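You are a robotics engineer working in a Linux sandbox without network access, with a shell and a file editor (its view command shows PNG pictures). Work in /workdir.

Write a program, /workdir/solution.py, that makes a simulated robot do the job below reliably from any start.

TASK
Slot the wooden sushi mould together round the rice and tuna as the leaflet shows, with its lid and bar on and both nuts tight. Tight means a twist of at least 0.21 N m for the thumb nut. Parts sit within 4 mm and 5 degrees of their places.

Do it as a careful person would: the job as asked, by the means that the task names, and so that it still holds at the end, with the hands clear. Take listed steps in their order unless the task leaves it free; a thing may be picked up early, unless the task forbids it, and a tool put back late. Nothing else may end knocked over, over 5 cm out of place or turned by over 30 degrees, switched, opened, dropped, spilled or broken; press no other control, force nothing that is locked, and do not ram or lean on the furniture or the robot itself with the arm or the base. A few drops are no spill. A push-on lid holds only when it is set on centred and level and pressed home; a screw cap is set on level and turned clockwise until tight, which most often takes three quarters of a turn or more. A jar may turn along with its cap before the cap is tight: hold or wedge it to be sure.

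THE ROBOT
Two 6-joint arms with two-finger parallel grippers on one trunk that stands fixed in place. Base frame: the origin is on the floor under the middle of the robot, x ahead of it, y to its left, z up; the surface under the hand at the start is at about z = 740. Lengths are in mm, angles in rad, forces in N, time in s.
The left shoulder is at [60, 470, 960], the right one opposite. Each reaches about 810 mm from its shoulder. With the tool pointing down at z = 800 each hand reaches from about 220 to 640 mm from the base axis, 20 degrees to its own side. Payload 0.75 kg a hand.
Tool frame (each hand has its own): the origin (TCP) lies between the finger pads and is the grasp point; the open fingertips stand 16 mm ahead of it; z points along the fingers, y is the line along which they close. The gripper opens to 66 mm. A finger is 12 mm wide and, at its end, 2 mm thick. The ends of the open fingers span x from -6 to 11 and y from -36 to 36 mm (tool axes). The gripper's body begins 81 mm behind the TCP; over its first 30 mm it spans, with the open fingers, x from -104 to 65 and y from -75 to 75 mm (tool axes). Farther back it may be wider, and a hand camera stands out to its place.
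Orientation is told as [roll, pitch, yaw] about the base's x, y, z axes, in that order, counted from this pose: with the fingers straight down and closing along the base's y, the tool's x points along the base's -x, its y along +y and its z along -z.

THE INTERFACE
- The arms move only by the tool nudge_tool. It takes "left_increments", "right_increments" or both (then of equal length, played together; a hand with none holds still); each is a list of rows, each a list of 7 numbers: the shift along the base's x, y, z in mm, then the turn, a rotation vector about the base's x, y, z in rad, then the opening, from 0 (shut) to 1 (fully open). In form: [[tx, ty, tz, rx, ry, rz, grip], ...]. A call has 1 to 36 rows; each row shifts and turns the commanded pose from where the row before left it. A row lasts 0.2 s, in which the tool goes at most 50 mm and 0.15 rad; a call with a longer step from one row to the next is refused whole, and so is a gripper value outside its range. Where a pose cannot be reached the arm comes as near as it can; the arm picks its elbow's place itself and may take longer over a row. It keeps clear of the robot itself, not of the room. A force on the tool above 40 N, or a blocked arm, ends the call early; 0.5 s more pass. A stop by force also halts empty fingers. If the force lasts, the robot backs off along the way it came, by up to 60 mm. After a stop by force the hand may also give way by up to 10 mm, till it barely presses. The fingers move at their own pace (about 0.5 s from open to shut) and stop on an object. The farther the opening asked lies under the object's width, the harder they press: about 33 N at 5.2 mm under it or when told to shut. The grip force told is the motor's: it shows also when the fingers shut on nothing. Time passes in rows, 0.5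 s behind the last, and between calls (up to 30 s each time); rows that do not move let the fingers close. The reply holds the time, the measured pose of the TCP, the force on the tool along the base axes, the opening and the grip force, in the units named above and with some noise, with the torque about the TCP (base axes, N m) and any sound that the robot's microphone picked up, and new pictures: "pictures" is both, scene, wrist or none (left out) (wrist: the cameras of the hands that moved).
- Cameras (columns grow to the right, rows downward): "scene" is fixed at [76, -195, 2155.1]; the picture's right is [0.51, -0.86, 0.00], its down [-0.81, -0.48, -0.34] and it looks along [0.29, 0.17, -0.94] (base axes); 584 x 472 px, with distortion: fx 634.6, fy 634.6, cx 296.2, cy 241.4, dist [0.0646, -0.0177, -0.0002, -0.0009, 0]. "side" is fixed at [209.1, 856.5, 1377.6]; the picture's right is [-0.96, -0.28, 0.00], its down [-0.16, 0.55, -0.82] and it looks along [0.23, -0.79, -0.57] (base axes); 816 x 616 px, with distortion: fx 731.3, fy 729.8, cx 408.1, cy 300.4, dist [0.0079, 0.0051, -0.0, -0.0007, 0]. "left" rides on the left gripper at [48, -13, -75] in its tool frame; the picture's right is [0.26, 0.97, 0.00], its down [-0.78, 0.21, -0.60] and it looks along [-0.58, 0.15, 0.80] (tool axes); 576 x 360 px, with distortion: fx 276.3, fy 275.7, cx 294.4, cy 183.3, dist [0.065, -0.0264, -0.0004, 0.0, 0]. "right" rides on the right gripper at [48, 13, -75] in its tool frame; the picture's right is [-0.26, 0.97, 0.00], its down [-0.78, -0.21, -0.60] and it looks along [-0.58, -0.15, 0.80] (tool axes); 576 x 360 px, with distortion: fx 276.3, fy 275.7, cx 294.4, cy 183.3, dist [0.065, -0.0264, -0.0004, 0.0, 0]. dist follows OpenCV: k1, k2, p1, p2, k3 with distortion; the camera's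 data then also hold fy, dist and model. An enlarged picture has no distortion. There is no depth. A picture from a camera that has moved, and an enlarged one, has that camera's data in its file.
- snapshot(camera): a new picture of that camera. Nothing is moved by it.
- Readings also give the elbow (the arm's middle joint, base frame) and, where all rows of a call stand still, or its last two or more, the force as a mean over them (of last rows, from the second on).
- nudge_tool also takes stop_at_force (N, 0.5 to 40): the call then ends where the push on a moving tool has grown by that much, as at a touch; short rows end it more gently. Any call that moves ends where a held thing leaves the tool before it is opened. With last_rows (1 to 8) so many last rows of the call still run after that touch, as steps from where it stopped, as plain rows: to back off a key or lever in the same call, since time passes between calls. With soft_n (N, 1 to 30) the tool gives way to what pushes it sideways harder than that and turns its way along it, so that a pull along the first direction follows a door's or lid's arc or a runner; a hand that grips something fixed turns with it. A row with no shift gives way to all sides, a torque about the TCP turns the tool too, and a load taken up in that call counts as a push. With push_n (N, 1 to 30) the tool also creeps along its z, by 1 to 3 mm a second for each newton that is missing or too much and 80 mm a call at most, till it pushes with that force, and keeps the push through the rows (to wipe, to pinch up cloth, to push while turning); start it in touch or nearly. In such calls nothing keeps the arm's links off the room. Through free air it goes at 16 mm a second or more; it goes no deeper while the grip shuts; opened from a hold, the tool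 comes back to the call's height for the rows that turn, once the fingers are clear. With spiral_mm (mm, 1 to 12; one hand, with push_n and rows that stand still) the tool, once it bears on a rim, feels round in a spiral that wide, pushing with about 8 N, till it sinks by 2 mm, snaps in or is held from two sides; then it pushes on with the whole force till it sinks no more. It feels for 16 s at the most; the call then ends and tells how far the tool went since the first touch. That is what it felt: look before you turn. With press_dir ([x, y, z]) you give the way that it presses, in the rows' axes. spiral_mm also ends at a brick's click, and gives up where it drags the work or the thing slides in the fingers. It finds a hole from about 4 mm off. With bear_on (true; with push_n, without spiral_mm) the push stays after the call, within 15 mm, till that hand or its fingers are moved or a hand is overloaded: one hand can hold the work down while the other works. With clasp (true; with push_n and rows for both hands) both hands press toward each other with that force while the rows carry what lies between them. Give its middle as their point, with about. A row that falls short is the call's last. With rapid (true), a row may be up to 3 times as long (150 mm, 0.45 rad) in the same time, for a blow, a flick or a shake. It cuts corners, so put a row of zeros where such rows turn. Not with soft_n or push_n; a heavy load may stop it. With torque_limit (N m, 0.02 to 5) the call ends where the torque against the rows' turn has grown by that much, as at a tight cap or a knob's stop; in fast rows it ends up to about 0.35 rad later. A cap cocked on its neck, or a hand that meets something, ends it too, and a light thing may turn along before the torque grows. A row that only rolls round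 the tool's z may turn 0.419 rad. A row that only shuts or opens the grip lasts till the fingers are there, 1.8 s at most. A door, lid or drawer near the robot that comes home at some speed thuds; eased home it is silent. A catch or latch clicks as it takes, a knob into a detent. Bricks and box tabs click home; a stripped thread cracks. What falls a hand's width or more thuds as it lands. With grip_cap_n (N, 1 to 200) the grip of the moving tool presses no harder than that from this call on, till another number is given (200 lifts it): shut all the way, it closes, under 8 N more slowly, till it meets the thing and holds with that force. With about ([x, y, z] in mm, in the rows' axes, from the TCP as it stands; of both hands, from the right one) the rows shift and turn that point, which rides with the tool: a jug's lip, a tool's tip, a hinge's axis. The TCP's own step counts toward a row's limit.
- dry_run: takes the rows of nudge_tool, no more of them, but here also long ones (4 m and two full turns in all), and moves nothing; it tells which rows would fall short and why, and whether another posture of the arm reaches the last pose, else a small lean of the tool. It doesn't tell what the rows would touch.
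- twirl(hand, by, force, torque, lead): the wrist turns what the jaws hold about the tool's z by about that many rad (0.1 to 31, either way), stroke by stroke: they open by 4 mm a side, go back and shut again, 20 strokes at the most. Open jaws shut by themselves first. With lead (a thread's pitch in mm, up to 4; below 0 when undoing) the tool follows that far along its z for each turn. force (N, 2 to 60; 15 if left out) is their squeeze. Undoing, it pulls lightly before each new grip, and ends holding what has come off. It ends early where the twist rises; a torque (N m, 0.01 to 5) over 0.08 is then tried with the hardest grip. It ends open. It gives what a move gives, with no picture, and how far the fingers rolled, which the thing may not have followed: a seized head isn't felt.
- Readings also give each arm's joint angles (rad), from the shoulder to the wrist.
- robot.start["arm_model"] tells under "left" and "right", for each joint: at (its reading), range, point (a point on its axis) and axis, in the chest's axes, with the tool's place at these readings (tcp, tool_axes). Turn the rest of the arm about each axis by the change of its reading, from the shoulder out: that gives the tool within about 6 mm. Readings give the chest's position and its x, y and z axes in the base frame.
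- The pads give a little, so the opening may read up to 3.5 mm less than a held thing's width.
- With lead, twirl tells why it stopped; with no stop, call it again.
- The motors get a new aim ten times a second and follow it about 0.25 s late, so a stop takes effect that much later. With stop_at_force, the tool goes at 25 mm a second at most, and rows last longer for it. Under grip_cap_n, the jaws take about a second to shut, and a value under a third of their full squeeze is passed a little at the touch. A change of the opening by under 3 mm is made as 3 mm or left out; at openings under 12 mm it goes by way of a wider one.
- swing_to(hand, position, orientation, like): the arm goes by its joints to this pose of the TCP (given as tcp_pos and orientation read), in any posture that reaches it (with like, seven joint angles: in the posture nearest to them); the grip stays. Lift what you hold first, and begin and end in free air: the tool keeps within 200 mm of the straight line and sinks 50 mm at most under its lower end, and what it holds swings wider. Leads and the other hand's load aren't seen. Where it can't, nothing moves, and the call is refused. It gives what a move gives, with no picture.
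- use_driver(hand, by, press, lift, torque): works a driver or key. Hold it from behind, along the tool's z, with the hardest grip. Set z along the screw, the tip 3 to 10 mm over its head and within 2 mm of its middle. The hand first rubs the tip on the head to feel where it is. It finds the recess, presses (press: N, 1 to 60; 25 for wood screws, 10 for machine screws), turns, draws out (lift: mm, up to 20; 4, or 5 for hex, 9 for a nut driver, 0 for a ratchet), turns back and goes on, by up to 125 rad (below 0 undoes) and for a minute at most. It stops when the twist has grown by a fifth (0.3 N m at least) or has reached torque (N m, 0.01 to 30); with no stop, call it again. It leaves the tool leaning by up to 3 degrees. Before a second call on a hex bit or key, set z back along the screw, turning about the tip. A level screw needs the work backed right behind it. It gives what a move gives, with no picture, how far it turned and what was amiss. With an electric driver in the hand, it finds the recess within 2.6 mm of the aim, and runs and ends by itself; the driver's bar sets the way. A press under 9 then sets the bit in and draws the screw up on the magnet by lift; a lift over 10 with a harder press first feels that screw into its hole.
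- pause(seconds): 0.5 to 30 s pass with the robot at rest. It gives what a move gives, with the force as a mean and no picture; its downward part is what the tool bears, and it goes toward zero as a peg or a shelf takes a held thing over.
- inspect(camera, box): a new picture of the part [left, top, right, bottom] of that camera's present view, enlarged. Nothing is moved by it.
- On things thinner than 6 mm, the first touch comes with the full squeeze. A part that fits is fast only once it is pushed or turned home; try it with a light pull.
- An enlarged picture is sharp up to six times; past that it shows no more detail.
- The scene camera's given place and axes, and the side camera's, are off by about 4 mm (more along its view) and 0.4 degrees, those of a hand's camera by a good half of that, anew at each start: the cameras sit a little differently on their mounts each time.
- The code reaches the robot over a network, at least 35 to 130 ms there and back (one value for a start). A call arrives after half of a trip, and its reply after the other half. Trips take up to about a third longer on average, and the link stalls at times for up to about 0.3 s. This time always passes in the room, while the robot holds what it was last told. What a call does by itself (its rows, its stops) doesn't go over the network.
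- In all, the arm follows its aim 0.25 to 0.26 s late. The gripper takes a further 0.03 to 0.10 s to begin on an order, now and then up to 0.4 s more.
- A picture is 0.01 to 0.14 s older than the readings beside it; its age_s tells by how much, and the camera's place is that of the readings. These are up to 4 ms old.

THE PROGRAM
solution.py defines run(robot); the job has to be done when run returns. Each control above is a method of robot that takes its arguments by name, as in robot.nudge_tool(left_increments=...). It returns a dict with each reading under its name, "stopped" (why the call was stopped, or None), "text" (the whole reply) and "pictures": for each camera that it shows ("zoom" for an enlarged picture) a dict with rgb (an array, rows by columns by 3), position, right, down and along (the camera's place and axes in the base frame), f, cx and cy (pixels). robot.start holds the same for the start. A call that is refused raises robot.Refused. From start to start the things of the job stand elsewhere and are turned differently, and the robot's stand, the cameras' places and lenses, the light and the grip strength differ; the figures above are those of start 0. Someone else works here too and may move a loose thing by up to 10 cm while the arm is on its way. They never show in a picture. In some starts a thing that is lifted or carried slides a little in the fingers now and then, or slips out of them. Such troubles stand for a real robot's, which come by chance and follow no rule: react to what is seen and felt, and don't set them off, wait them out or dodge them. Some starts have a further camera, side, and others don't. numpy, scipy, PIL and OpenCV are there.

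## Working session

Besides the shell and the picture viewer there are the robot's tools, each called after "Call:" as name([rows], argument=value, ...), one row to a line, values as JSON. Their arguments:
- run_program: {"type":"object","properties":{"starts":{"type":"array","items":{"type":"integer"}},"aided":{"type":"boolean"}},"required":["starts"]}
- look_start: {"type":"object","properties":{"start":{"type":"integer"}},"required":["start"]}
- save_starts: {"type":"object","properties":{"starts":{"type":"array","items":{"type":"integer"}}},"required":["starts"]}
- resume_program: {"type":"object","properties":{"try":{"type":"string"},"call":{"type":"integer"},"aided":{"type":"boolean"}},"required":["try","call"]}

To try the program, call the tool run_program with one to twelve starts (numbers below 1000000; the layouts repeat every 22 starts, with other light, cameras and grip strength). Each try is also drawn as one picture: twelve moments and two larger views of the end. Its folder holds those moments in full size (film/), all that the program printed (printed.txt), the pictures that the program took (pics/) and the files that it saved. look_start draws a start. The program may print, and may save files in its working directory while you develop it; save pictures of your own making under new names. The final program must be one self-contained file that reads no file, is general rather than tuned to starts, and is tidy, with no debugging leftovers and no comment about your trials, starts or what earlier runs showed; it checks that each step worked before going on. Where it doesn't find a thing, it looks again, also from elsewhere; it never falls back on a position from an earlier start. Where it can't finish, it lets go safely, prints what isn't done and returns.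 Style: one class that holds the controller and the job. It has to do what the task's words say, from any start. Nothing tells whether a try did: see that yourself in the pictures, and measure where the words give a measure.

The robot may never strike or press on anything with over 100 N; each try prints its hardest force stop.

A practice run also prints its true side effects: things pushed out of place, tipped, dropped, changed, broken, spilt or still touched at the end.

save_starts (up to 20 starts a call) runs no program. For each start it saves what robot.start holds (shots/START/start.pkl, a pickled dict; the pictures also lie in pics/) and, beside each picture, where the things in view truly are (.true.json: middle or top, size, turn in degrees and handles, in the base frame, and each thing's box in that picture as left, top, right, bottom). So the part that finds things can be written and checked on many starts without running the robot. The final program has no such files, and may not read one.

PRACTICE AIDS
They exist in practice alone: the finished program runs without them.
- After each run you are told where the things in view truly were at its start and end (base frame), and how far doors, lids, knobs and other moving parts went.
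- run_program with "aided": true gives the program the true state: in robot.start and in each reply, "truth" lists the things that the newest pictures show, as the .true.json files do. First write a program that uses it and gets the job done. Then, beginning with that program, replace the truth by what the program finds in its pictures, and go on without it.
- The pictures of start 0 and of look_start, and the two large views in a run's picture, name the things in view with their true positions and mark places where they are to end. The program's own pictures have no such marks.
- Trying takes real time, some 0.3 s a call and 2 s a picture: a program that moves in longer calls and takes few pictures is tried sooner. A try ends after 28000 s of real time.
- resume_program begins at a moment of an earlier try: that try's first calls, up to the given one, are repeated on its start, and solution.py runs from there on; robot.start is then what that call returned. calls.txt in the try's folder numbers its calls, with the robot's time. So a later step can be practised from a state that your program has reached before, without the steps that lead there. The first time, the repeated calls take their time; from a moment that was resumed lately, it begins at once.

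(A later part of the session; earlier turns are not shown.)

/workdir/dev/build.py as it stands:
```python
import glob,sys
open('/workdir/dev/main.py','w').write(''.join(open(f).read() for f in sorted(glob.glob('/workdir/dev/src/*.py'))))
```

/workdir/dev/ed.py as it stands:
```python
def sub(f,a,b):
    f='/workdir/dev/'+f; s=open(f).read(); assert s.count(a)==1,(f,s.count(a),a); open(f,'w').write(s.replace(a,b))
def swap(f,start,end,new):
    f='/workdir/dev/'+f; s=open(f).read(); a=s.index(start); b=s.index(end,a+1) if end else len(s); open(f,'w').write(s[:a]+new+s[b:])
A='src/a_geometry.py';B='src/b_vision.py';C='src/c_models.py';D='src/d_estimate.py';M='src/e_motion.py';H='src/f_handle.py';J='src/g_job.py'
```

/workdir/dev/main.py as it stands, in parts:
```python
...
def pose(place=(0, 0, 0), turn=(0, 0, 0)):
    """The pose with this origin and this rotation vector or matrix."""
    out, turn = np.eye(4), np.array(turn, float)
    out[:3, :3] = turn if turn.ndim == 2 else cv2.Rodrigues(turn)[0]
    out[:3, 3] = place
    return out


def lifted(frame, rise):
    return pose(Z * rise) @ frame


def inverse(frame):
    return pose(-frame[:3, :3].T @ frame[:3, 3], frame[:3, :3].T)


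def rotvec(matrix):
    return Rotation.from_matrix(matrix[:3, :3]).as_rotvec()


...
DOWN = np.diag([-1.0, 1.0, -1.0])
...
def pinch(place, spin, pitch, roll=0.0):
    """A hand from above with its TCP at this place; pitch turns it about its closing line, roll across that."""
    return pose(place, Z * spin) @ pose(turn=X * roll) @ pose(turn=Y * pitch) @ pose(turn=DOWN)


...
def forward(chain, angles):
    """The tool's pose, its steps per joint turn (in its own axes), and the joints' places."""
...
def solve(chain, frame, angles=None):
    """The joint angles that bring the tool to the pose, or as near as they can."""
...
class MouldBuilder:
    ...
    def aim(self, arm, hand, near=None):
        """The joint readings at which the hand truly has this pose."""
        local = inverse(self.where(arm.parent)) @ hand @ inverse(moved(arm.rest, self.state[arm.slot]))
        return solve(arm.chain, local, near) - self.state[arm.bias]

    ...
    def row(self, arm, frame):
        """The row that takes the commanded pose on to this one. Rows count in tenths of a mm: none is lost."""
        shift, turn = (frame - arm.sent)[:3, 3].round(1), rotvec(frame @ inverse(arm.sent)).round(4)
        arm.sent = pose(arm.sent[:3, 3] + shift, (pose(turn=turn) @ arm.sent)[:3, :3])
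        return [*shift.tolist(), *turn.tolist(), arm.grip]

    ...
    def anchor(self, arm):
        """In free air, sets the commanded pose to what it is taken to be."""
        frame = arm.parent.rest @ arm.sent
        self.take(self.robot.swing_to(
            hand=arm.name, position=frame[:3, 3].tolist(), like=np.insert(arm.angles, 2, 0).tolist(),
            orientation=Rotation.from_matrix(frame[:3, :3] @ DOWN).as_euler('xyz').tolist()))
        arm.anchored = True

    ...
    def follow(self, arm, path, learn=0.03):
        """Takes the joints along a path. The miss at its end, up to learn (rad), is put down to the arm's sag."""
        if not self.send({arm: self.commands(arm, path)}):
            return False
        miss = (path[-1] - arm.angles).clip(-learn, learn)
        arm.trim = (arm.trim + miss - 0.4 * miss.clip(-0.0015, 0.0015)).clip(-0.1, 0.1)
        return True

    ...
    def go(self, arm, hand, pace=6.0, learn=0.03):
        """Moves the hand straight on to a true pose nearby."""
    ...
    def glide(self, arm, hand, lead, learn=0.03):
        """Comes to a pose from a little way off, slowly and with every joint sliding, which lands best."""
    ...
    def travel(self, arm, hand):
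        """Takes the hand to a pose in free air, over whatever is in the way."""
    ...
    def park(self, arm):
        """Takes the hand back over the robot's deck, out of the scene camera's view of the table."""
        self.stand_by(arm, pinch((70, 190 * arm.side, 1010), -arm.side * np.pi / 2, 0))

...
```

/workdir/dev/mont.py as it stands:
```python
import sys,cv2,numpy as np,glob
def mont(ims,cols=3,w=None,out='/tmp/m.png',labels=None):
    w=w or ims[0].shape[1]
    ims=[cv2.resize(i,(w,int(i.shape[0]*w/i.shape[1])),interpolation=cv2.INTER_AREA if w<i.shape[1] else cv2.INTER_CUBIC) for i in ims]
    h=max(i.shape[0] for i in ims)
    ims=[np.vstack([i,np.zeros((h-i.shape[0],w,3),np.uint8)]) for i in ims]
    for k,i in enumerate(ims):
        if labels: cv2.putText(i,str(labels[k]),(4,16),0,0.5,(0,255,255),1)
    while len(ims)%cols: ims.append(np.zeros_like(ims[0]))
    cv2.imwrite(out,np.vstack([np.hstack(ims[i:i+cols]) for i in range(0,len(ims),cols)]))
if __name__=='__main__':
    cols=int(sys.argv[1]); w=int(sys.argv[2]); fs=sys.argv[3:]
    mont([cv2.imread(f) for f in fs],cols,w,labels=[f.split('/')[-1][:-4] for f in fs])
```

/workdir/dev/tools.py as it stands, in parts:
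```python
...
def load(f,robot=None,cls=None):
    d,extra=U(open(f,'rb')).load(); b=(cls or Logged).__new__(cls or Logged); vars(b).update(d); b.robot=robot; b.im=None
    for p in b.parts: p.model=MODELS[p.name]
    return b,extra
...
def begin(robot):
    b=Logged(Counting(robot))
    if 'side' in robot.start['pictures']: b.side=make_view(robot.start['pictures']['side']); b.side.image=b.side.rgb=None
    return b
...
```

```bash
cd /workdir/dev; python - <<'EOF'
from ed import *
sub(M,'''Rows count in tenths of a mm: none is lost."""
        shift, turn = (frame - arm.sent)[:3, 3].round(1), rotvec(frame @ inverse(arm.sent)).round(4)
''','''The robot rounds rows to 0.1 mm and 0.01 degree."""
        shift, turn = (frame - arm.sent)[:3, 3].round(1), np.radians(np.degrees(rotvec(frame @ inverse(arm.sent))).round(2))
''')
EOF
python build.py; cat > exp3.py <<'EOF'
from tools import *
def run(robot):
    b=begin(robot); out=[]; R=np.random.default_rng(1)
    for arm in b.arms: b.anchor(arm)
    b.park(b.left); arm=b.right
    for name,H in (('far',pose((276,60,892))@pose(turn=X*0.5)@pose(turn=Z*np.pi/2)@pose(turn=DOWN)),('near',pinch((276,-110,892),np.pi/2,0))):
        b.travel(arm,lifted(H,40)); q=b.aim(arm,H)
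        def rec(*tag): out.append((name,*tag,arm.target.copy(),arm.angles.copy(),solve(arm.chain,arm.sent,arm.angles),arm.way.copy(),arm.trim.copy(),(forward(arm.chain,arm.angles)[0]-forward(arm.chain,arm.target)[0])[:3,3]))
        for k in range(16):
            w=R.choice([-1,1],6); b.follow(arm,[q-w*.03]*2+list(np.linspace(q-w*.03,q,9)),0.03*(k==0)); rec('band',0)
        for k in range(2): b.glide(arm,H,25*Z)
        for k in range(1,9): b.go(arm,lifted(H,-5*k),pace=2.5,learn=0); rec('saw',k)
        for k in range(4):
            for pace in (2,6):
                e=R.uniform(-10,10); L=R.uniform(15,40)
                b.go(arm,lifted(H,e+L),pace=12,learn=0); rec('up',pace); b.go(arm,lifted(H,e),pace=pace,learn=0); rec('pace',pace)
        for k in range(6): b.glide(arm,lifted(H,R.uniform(-10,10))@pose(R.uniform(-2,2,3)),25*Z,learn=0); rec('pace',0)
    pickle.dump(out,open('out.pkl','wb'))
EOF
python -c "import exp3"
```

```text
(no output)
```

Call:
run_program(starts=[3,5,9])

```text
start 3: the program ran to its end; ended at 240 s after 101 calls; force stops 0; side effects: none; picture: runs/022_start3/film.png
truly, at the start (base frame, mm): mould base middle [349.0, 108.0, 814.0], turned -139.0 degrees; rice bar middle [344.0, 448.0, 759.0], turned 60.0 degrees; tuna slice middle [423.0, 313.0, 754.0], turned 99.0 degrees; tuna slice middle [492.0, 346.0, 754.0], turned -90.0 degrees; long wall middle [392.0, -160.0, 774.0], turned -90.0 degrees; long wall middle [447.0, -160.0, 774.0], turned -90.0 degrees; end wall middle [507.0, -115.0, 774.0], turned -90.0 degrees; end wall middle [562.0, -115.0, 774.0], turned -90.0 degrees; mould lid middle [590.0, 466.0, 765.0], turned -108.0 degrees; clamp bar middle [567.0, 120.0, 756.0], turned -90.0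 degrees; thumb nut middle [535.0, -216.0, 757.0], turned 58.0 degrees; thumb nut middle [640.0, -315.0, 748.0], turned 12.0 degrees; black cutting board middle [507.0, 120.0, 748.0], turned -90.0 degrees
truly, at the end (base frame, mm): mould base middle [349.0, 108.0, 814.0], turned -139.0 degrees; rice bar middle [344.0, 448.0, 759.0], turned 60.0 degrees; tuna slice middle [423.0, 313.0, 754.0], turned 99.0 degrees; tuna slice middle [492.0, 346.0, 754.0], turned -90.0 degrees; long wall middle [392.0, -160.0, 774.0], turned -90.0 degrees; long wall middle [447.0, -160.0, 774.0], turned -90.0 degrees; end wall middle [507.0, -115.0, 774.0], turned -90.0 degrees; end wall middle [562.0, -115.0, 774.0], turned -90.0 degrees; mould lid middle [590.0, 466.0, 765.0], turned -108.0 degrees; clamp bar middle [567.0, 120.0, 756.0], turned -90.0 degrees; thumb nut middle [535.0, -216.0, 757.0], turned 58.0 degrees; thumb nut middle [640.0, -315.0, 748.0], turned 12.0 degrees; black cutting board middle [507.0, 120.0, 748.0], turned -90.0 degrees

start 5: the program ran to its end; ended at 241 s after 101 calls; force stops 0; side effects: none; picture: runs/022_start5/film.png
truly, at the start (base frame, mm): mould base middle [398.0, 27.0, 815.0], turned -93.0 degrees; rice bar middle [348.0, 354.0, 761.0], turned 137.0 degrees; tuna slice middle [488.0, 412.0, 754.0], turned -24.0 degrees; tuna slice middle [486.0, 235.0, 754.0], turned 29.0 degrees; long wall middle [372.0, -257.0, 774.0], turned -91.0 degrees; long wall middle [427.0, -258.0, 774.0], turned -91.0 degrees; end wall middle [488.0, -214.0, 774.0], turned -91.0 degrees; end wall middle [543.0, -215.0, 774.0], turned -91.0 degrees; mould lid middle [643.0, 298.0, 765.0], turned -21.0 degrees; clamp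 bar middle [552.0, 20.0, 756.0], turned -91.0 degrees; thumb nut middle [588.0, -249.0, 757.0], turned 87.0 degrees; thumb nut middle [511.0, -318.0, 757.0], turned 163.0 degrees; black cutting board middle [492.0, 21.0, 748.0], turned -91.0 degrees
truly, at the end (base frame, mm): mould base middle [398.0, 27.0, 815.0], turned -93.0 degrees; rice bar middle [348.0, 354.0, 761.0], turned 137.0 degrees; tuna slice middle [488.0, 412.0, 754.0], turned -24.0 degrees; tuna slice middle [486.0, 235.0, 754.0], turned 29.0 degrees; long wall middle [372.0, -257.0, 774.0], turned -91.0 degrees; long wall middle [427.0, -258.0, 774.0], turned -91.0 degrees; end wall middle [488.0, -214.0, 774.0], turned -91.0 degrees; end wall middle [543.0, -215.0, 774.0], turned -91.0 degrees; mould lid middle [643.0, 298.0, 765.0], turned -21.0 degrees; clamp bar middle [552.0, 20.0, 756.0], turned -91.0 degrees; thumb nut middle [588.0, -249.0, 757.0], turned 87.0 degrees; thumb nut middle [511.0, -318.0, 757.0], turned 163.0 degrees; black cutting board middle [492.0, 21.0, 748.0], turned -91.0 degrees

start 9: the program ran to its end; ended at 240 s after 101 calls; force stops 0; side effects: none; picture: runs/022_start9/film.png
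truly, at the start (base frame, mm): mould base middle [452.0, 70.0, 815.0], turned -90.0 degrees; rice bar middle [366.0, 379.0, 761.0], turned 59.0 degrees; tuna slice middle [490.0, 353.0, 754.0], turned 1.0 degrees; tuna slice middle [345.0, 240.0, 752.0], turned -86.0 degrees; long wall middle [392.0, -210.0, 774.0], turned -90.0 degrees; long wall middle [447.0, -210.0, 774.0], turned -90.0 degrees; end wall middle [507.0, -165.0, 774.0], turned -90.0 degrees; end wall middle [562.0, -165.0, 774.0], turned -90.0 degrees; mould lid middle [556.0, 430.0, 765.0], turned 179.0 degrees; clamp bar middle [616.0, 100.0, 756.0], turned 106.0 degrees; thumb nut middle [501.0, -373.0, 748.0], turned -113.0 degrees; thumb nut middle [668.0, -202.0, 753.0], turned 56.0 degrees; black cutting board middle [507.0, 70.0, 748.0], turned -90.0 degrees
truly, at the end (base frame, mm): mould base middle [452.0, 70.0, 815.0], turned -90.0 degrees; rice bar middle [366.0, 379.0, 761.0], turned 59.0 degrees; tuna slice middle [490.0, 353.0, 754.0], turned 1.0 degrees; tuna slice middle [345.0, 240.0, 752.0], turned -86.0 degrees; long wall middle [392.0, -210.0, 774.0], turned -90.0 degrees; long wall middle [447.0, -210.0, 774.0], turned -90.0 degrees; end wall middle [507.0, -165.0, 774.0], turned -90.0 degrees; end wall middle [562.0, -165.0, 774.0], turned -90.0 degrees; mould lid middle [556.0, 430.0, 765.0], turned 179.0 degrees; clamp bar middle [616.0, 100.0, 756.0], turned 106.0 degrees; thumb nut middle [501.0, -373.0, 748.0], turned -113.0 degrees; thumb nut middle [668.0, -202.0, 753.0], turned 56.0 degrees; black cutting board middle [507.0, 70.0, 748.0], turned -90.0 degrees
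```

```bash
cd /workdir; cat > /tmp/p.py <<'EOF'
import pickle,numpy as np
np.set_printoptions(precision=1,suppress=True,linewidth=200)
for s in (3,5,9):
    O=pickle.load(open(f'/workdir/runs/022_start{s}/out.pkl','rb'))
    for name in('far','near'):
        S=[o for o in O if o[0]==name and o[1]=='band']; D=np.array([o[5]-o[4] for o in S])*1e3; W=np.array([o[6] for o in S])
        F=np.array([np.polyfit(W[:,j],D[:,j],1) for j in range(6)]); print(s,name,'F',F[:,0],'sag',F[:,1].round(),'res',(D-W*F[:,0]-F[:,1]).std(0))
        S=[o for o in O if o[0]==name and o[1]=='saw']; E=np.array([o[-1] for o in S]); t='  saw max '+str(abs(E).max(0))
        for ps in (0,2,6):
            S=[o for o in O if o[0]==name and o[1]=='pace' and o[2]==ps]; E=np.array([o[-1] for o in S]); t+=f' | {ps} {E.mean(0)} {E.std(0)}'
        print(t)
EOF
python /tmp/p.py | sed -E 's/  +/ /g'
```

```text
3 far F [ 2.3 16.1 7.8 1.8 3.7 0.8] sag [ 1. -22. -7. 0. -2. 3.] res [1.3 1.7 3.3 4.1 3.8 4.2]
 saw max [1. 1. 1.1] | 0 [-0.2 0.6 0.2] [0.3 0.3 0.3] | 2 [-1.2 0.6 -0. ] [0.3 0.1 0.4] | 6 [-1.3 0.9 0.2] [0.6 0.3 0.3]
3 near F [ 3. 13. 6.4 1.7 4.7 3. ] sag [ 1. -17. -7. -1. -1. 0.] res [1.3 2. 2.6 2.6 2.9 2.1]
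 saw max [0.6 0.7 0.8] | 0 [ 0.1 0.4 -0.3] [0.4 0.3 0.3] | 2 [-0.9 0.5 -0.6] [0.3 0.4 0.1] | 6 [-0.8 0.6 -0.1] [0.1 0.1 0.3]
5 far F [ 1.7 13.9 7.7 2.6 4.3 1.6] sag [ 0. -22. -8. 1. -2. 1.] res [1.3 1.4 2.8 4.2 2.6 5.1]
 saw max [1.3 1.2 1.5] | 0 [-0.4 0.3 1.3] [0.4 0.2 0.5] | 2 [-1.2 0.4 1.2] [0.4 0.7 0.2] | 6 [-1.4 0.1 1.2] [0.4 0.6 0.5]
5 near F [ 2.5 11.9 8. 4.4 2.6 2.6] sag [ 0. -17. -8. 0. 1. -1.] res [1.5 1.7 2.8 1.7 2.6 3.5]
 saw max [0.6 1. 1. ] | 0 [ 0.1 0.3 -0.6] [0.5 0.4 0.4] | 2 [-0.6 0.5 -0.8] [0.3 0.4 0.1] | 6 [-0.7 0.4 -0.2] [0.3 0.2 0.5]
9 far F [ 2.7 14.8 6. 2.9 3.7 1.8] sag [ 1. -20. -8. 3. -2. 0.] res [1.5 1.7 2.5 2.5 3.7 3.7]
 saw max [2. 1.6 1.3] | 0 [-0.2 -0.1 1. ] [0.6 0.4 0.3] | 2 [-0.7 0.4 0.9] [0.7 0.5 0.6] | 6 [-0.5 0.5 1.1] [0.4 0.4 0.7]
9 near F [ 1.4 13.3 7.7 3. 4. 3.3] sag [ 1. -17. -7. -0. -1. 0.] res [1.7 2. 3.2 1.9 2.9 3. ]
 saw max [0.9 1. 1.1] | 0 [-0.3 0.4 0.8] [0.5 0.4 0.5] | 2 [-0.1 0.5 1.4] [0.5 0.9 0.8] | 6 [-0.6 0.1 1.6] [0.5 1. 0.8]
```

```bash
cd /workdir; wc -l dev/src/*.py dev/*.py; cat dev/src/a_geometry.py dev/src/b_vision.py
```

```text
   204 dev/src/a_geometry.py
    95 dev/src/b_vision.py
   161 dev/src/c_models.py
   230 dev/src/d_estimate.py
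   175 dev/src/e_motion.py
   306 dev/src/f_handle.py
     2 dev/build.py
    83 dev/dimfit.py
     5 dev/ed.py
    70 dev/exp1.py
    59 dev/exp2.py
    18 dev/exp3.py
    24 dev/fingerfit.py
    54 dev/fingerfit2.py
   164 dev/geom.py
    29 dev/head.py
    29 dev/kin.py
    24 dev/layouts.py
  1171 dev/main.py
    13 dev/mont.py
    27 dev/offl1.py
    29 dev/regress.py
   101 dev/tools.py
    26 dev/tune.py
     8 dev/util.py
    14 dev/v.py
  3121 total
import functools
import itertools

import cv2
import numpy as np
from scipy.linalg import block_diag
from scipy.spatial.transform import Rotation

X, Y, Z = np.eye(3)
SIGNS = np.array(list(itertools.product((-1, 1), repeat=3)))


class Record:
    """A few named values."""

    def __init__(self, **values):
        vars(self).update(values)


class Setback(Exception):
    """A step has not worked."""


# ------------------------------------------------------------------ poses (4 x 4, mm)

def pose(place=(0, 0, 0), turn=(0, 0, 0)):
    """The pose with this origin and this rotation vector or matrix."""
    out, turn = np.eye(4), np.array(turn, float)
    out[:3, :3] = turn if turn.ndim == 2 else cv2.Rodrigues(turn)[0]
    out[:3, 3] = place
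    return out


def lifted(frame, rise):
    return pose(Z * rise) @ frame


def inverse(frame):
    return pose(-frame[:3, :3].T @ frame[:3, 3], frame[:3, :3].T)


def rotvec(matrix):
    return Rotation.from_matrix(matrix[:3, :3]).as_rotvec()


def offset(start, end):
    """Shift and turn from one pose to another, in the axes of the first."""
    step = inverse(start) @ end
    return np.r_[step[:3, 3], rotvec(step)]


def moved(frame, step):
    """The pose after a shift and turn in its own axes."""
    return frame @ pose(step[:3], step[3:])


def carried(frame):
    """The matrix that takes small steps of a parent to those of this child frame."""
    back = frame[:3, :3].T
    return np.block([[back, back @ np.cross(frame[:3, 3], np.eye(3))], [np.zeros((3, 3)), back]])


def apply(frame, points):
    return np.asarray(points, float) @ frame[:3, :3].T + frame[:3, 3]


def norm(vectors):
    return np.linalg.norm(vectors, axis=-1)


def unit(vectors):
    return vectors / (norm(vectors)[..., None] + 1e-12)


def heading(vector):
    return np.arctan2(vector[1], vector[0])


def wrap(angle, period=2 * np.pi):
    return (angle + period / 2) % period - period / 2


def spread(shift, turn):
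    """The covariance of a pose, from deviations in mm and degrees."""
    return np.diag(np.r_[np.ones(3) * shift, np.ones(3) * np.radians(turn)] ** 2)


# ------------------------------------------------------------------ solids and their edges

SPACING = 2.5


def strung(start, end):
    """Evenly spaced points between two ends."""
    count = max(1, round(norm(end - start) / SPACING))
    return start + np.outer((np.arange(count) + 0.5) / count, end - start)


def wedge(corners, bevel=0.0):
    """A convex six-sided piece, from its corners in the order of SIGNS."""
    planes, edges = {}, []
    for axis, sign in itertools.product(range(3), (-1, 1)):
        face = corners[SIGNS[:, axis] == sign]
        normal = unit(np.cross(face[3] - face[0], face[2] - face[1]))
        normal *= np.sign(normal @ (face.mean(0) - corners.mean(0)))
        planes[axis, sign] = np.r_[normal, -normal @ face.mean(0)]
    for one, two in itertools.combinations(planes, 2):
        if one[0] != two[0]:
            start, end = corners[(SIGNS[:, one[0]] == one[1]) & (SIGNS[:, two[0]] == two[1])]
            trim = (bevel + 0.3) * unit(end - start)
            edges.append([[*point, *planes[one][:3], *planes[two][:3]] for point in strung(start + trim, end - trim)])
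    return Record(planes=np.array(list(planes.values())), edges=edges, bevel=bevel, corners=corners, round=False)


def block(length, width, bottom, top, x=0.0, y=0.0, bevel=0.0):
    return wedge((x, y, (bottom + top) / 2) + SIGNS * (length, width, top - bottom) / 2, bevel)


def rod(diameter, bottom, top, x=0.0, bevel=0.0):
    """An upright cylinder."""
    count = max(16, round(np.pi * diameter / SPACING))
    angles = np.arange(count) * 2 * np.pi / count
    radials = np.c_[np.cos(angles), np.sin(angles), np.zeros(count)]
    sides = np.c_[radials, -diameter / 2 * np.cos(np.pi / count) - x * radials[:, 0]]
    edges = [[[*(diameter / 2 * radial + (x, 0, height)), *end, *radial] for radial in arc]
             for height, end in ((bottom, -Z), (top, Z)) for arc in np.array_split(radials, 4)]
    return Record(planes=np.r_[sides, [[0, 0, -1, bottom], [0, 0, 1, -top]]], edges=edges, bevel=bevel,
                  corners=block(diameter, diameter, bottom, top, x).corners, round=True)


def clearance(model, points):
    """About how far each point lies outside the solid (below zero: inside)."""
    return np.min([(points @ piece.planes[:, :3].T + piece.planes[:, 3]).max(-1) for piece in model.pieces], 0)


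def solid(pieces, holes=(), creased=True, rough=0.3):
    """A solid, with points along its edges and the normals of the two faces at each.

    Of a solid that is not creased only the silhouette shows in pictures. Its true edges may lie
    as far from these as it is rough.
    """
    model = Record(pieces=pieces, creased=creased, rough=rough)
    edges = [(edge, piece.bevel, index >= len(pieces)) for index, piece in enumerate([*pieces, *holes])
             for edge in piece.edges]
    rows = np.array([[*row, bevel, bore, number] for number, (edge, bevel, bore) in enumerate(edges) for row in edge])
    points, first, second, bore = rows[:, :3], rows[:, 3:6], rows[:, 6:9], rows[:, 10] > 0
    probes = points + 0.2 * np.array([first - second, second - first, first + second])
    keep = (clearance(model, probes) > 0).all(0) | bore
    model.points, model.first, model.second = points[keep], first[keep], np.where(bore[:, None], -second, second)[keep]
    model.bevel, model.bore, model.edge = rows[keep, 9], bore[keep], rows[keep, 11].astype(int)
    corners = np.concatenate([piece.corners for piece in pieces])
    model.low, model.high = corners.min(0), corners.max(0)
    model.middle, model.size = (model.low + model.high) / 2, model.high - model.low
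    model.box = model.middle + SIGNS * model.size / 2
    model.probes = np.concatenate([model.points[::max(3, len(model.points) // 300)],
                                   *(piece.corners for piece in pieces if not piece.round)])
    return model


def separation(one, two, frame):
    """About how far apart two solids are, up to 30 mm, given the second one's pose in the first."""
    least = 30.0
    if norm(apply(frame, two.middle) - one.middle) < (norm(one.size) + norm(two.size)) / 2 + least:
        for model, points in ((one, apply(frame, two.probes)), (two, apply(inverse(frame), one.probes))):
            points = points[(np.abs(points - model.middle) < model.size / 2 + least).all(1)]
            least = clearance(model, points).min(initial=least) if len(points) else least
    return least


def hides(model, eye, points, margin=0.0):
    """Which of the points the solid, grown by the margin, hides from the eye (all in its frame)."""
    hidden = np.zeros(len(points), bool)
    for piece in model.pieces:
        normals, levels = piece.planes[:, :3], piece.planes[:, 3] - margin + 0.3 * piece.bevel
        start, slope = points @ normals.T + levels, (eye - points) @ normals.T
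        share = -start / np.where(np.abs(slope) < 1e-9, 1e-9, slope)
        entering = slope <= -1e-9
        hidden |= np.where(entering, share, 0).max(1) < np.where(entering, 1, share).min(1).clip(max=1)
    return hidden


def outline(model, eye):
    """The edges that face the eye, as rows of a point, the edge's direction, its number and its roughness."""
    sight = unit(eye - model.points)
    facing = np.c_[(sight * model.first).sum(1), (sight * model.second).sum(1)]
    along, normal = unit(np.cross(model.first, model.second)), unit(model.first + model.second)
    grazing = unit(np.cross(along, sight))
    grazing *= np.sign((grazing * normal).sum(1))[:, None]
    rim = (facing.min(1) < 0.05) & ~model.bore
    normal = np.where(rim[:, None], grazing, normal)
    points = model.points + model.bevel[:, None] * (normal - model.first - model.second)
    keep = (np.where(model.bore, facing[:, 0], facing.max(1)) > 0.05) & (rim | model.creased)
    parts = [np.c_[points, along, model.edge, normal][keep]]
    for piece in model.pieces:
        middle, half = piece.corners.mean(0), np.ptp(piece.corners, axis=0) / 2
        away = norm((eye - middle)[:2])
        for side in (-1, 1) if piece.round and away > 1.2 * half[0] else ():
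            radial = pose(turn=Z * (heading(eye - middle) + side * np.arccos(half[0] / away)))[:3, 0]
            flank, reach = middle + half[0] * radial, Z * (half[2] - piece.bevel - 0.5)
            number = model.edge.max() + len(parts)
            parts.append([[*point, *Z, number, *radial] for point in strung(flank - reach, flank + reach)])
    rows = np.concatenate(parts)
    rows = rows[~hides(model, eye, rows[:, :3] + 0.3 * rows[:, 7:], -0.1), :7]
    return np.c_[rows, np.full(len(rows), model.rough)]


# ------------------------------------------------------------------ finding a solid's edges in a picture

def picture_frame(picture):
    axes = np.c_[picture['right'], picture['down'], picture['along']]
    return pose(picture['position'], Rotation.from_matrix(axes).as_matrix())


def make_view(picture):
    """An undistorted picture as log brightness and two colour differences, so that edges count by contrast."""
    mixing = np.array([[0.58, 0.58, 0.58], [1.2, -1.2, 0], [0.7, 0.7, -1.4]], np.float32)
    image = cv2.GaussianBlur(np.log(picture['rgb'].astype(np.float32) + 25) @ mixing.T, (0, 0), 0.9)
    return Record(rgb=picture['rgb'], image=image, frame=picture_frame(picture), f=picture['f'],
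                  centre=np.array([picture['cx'], picture['cy']]), size=np.array(image.shape[1::-1]))


def project(view, points):
    """Pixels of points given in the camera's frame."""
    return view.f * points[..., :2] / np.maximum(points[..., 2:], 1e-3) + view.centre


def in_picture(view, points, border=3):
    pixels = project(view, points)
    return (points[..., 2] > 20) & ((pixels > border) & (pixels < view.size - 1 - border)).all(-1)


def sample(image, pixels):
    flat = pixels.astype(np.float32).reshape(len(pixels), -1, 2)
    values = cv2.remap(image, flat[..., 0], flat[..., 1], cv2.INTER_LINEAR, borderMode=cv2.BORDER_REPLICATE)
    return values.reshape(pixels.shape[:-1] + image.shape[2:])


def crossings(view, frame, edges):
    """Pixels of edge points, a stride across the edge at each, and the strides that a step of the solid moves it."""
    points, along = edges[:, :3], edges[:, 3:6]
    seen = apply(frame, points)
    pixels = project(view, seen)
    across = unit(project(view, apply(frame, points + 0.1 * along)) - pixels)[:, ::-1] * (-1, 1)
    slope = np.c_[across * view.f, -((pixels - view.centre) * across).sum(1)] / seen[:, 2:] @ frame[:3, :3]
    stride = (edges[:, 7:] * view.f / seen[:, 2:]).clip(1)
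    return pixels, across * stride, np.c_[slope, np.cross(points, slope)] / stride


def edge_strengths(view, pixels, across, steps):
    """How clearly (0 to 1) an edge of the expected direction lies at each step across."""
    lines = pixels[:, None] + steps[None, :, None] * across[:, None]
    aside = across[:, None, ::-1] * (-2.5, 2.5)
    one, two, three = (np.gradient(sample(view.image, lines + side * aside), 0.5, axis=1) for side in (-1, 0, 1))
    power = ((one + two + three) ** 2).sum(2)
    peak = (power > np.roll(power, 1, 1)) & (power >= np.roll(power, -1, 1))
    peak[:, [0, -1]] = False
    agreed = np.maximum((one * three).sum(2), 0)
    rival = cv2.dilate(agreed, np.ones((1, 21)))
    return peak * agreed / (agreed + 0.025 ** 2 + 0.1 * rival)


def fit_edges(view, frames, edges, doubt, random):
    """Fits the poses of solids in the camera's frame, given guesses and their joint covariance.

    Many guesses climb to ever sharper edges at once, and the best is refined. The result tells the
    poses, their covariance, and for each solid the share of its edges that the picture bears out.
    """
    guesses, firmness = frames, np.linalg.inv(doubt)
    owner = np.concatenate([np.full(len(each), index) for index, each in enumerate(edges)])
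    fellows = np.concatenate([np.bincount(number)[number] for number in (each[:, 6].astype(int) for each in edges)])
    rough = np.concatenate([each[:, 7] * view.f / apply(frame, each[:, :3])[:, 2] for frame, each in zip(frames, edges)])
    noise, share = 0.6 ** 2 + fellows * rough.clip(0.3, 1) ** 2, 1 / np.sqrt(fellows)
    rows, blur = np.arange(len(owner)), 100.0
    for scatter in (1.0, 0.3, 0.0):
        pixels, across, jacobians = zip(*(crossings(view, frame, each) for frame, each in zip(frames, edges)))
        pixels, across, jacobian = np.concatenate(pixels), np.concatenate(across), block_diag(*jacobians)
        blur = min(blur / 4, np.percentile(np.sqrt(((jacobian @ doubt) * jacobian).sum(1)), 90))
        reach = round(3 * blur) + 4
        steps = np.arange(-reach, reach + 0.1, 0.5)
        strength = edge_strengths(view, pixels, across, steps)
        home = np.concatenate([offset(frame, guess) for frame, guess in zip(frames, guesses)])
        count = int(min(15 * blur ** 2, 400)) if scatter and blur > 0.8 else 1
        tries = scatter * random.standard_normal((count, len(home))) @ np.linalg.cholesky(doubt).T
        tries[0] = 0
        gain = np.linalg.inv(0.6 * (jacobian.T / noise) @ jacobian + firmness)
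        for width in [each for each in (8.0, 4.0, 2.0) if each < blur] + [1.2, 0.8]:
            kernel = np.exp(-0.5 * ((steps[:, None] - steps) / width) ** 2)
            mass = strength @ kernel
            pull = ((strength * steps) @ kernel - mass * steps) / (mass + 0.25) / noise[:, None]
            for _ in range(5):
                index = (2 * (tries @ jacobian.T + reach) + 0.5).astype(int).clip(0, len(steps) - 1)
                tries += (pull[rows, index] @ jacobian - (tries - home) @ firmness) @ gain
        found = mass[rows, index].clip(max=1)
        best = np.argmax(found @ share - 0.25 * (((tries - home) @ firmness) * (tries - home)).sum(1))
        frames = [moved(frame, step) for frame, step in zip(frames, tries[best].reshape(-1, 6))]
    found = found[best]
    return Record(frames=frames, support=np.bincount(owner, found * share) / np.bincount(owner, share),
                  doubt=np.linalg.inv((jacobian.T * (found / (found + 0.25) / noise)) @ jacobian + firmness),
                  found=found, pixels=pixels)
```

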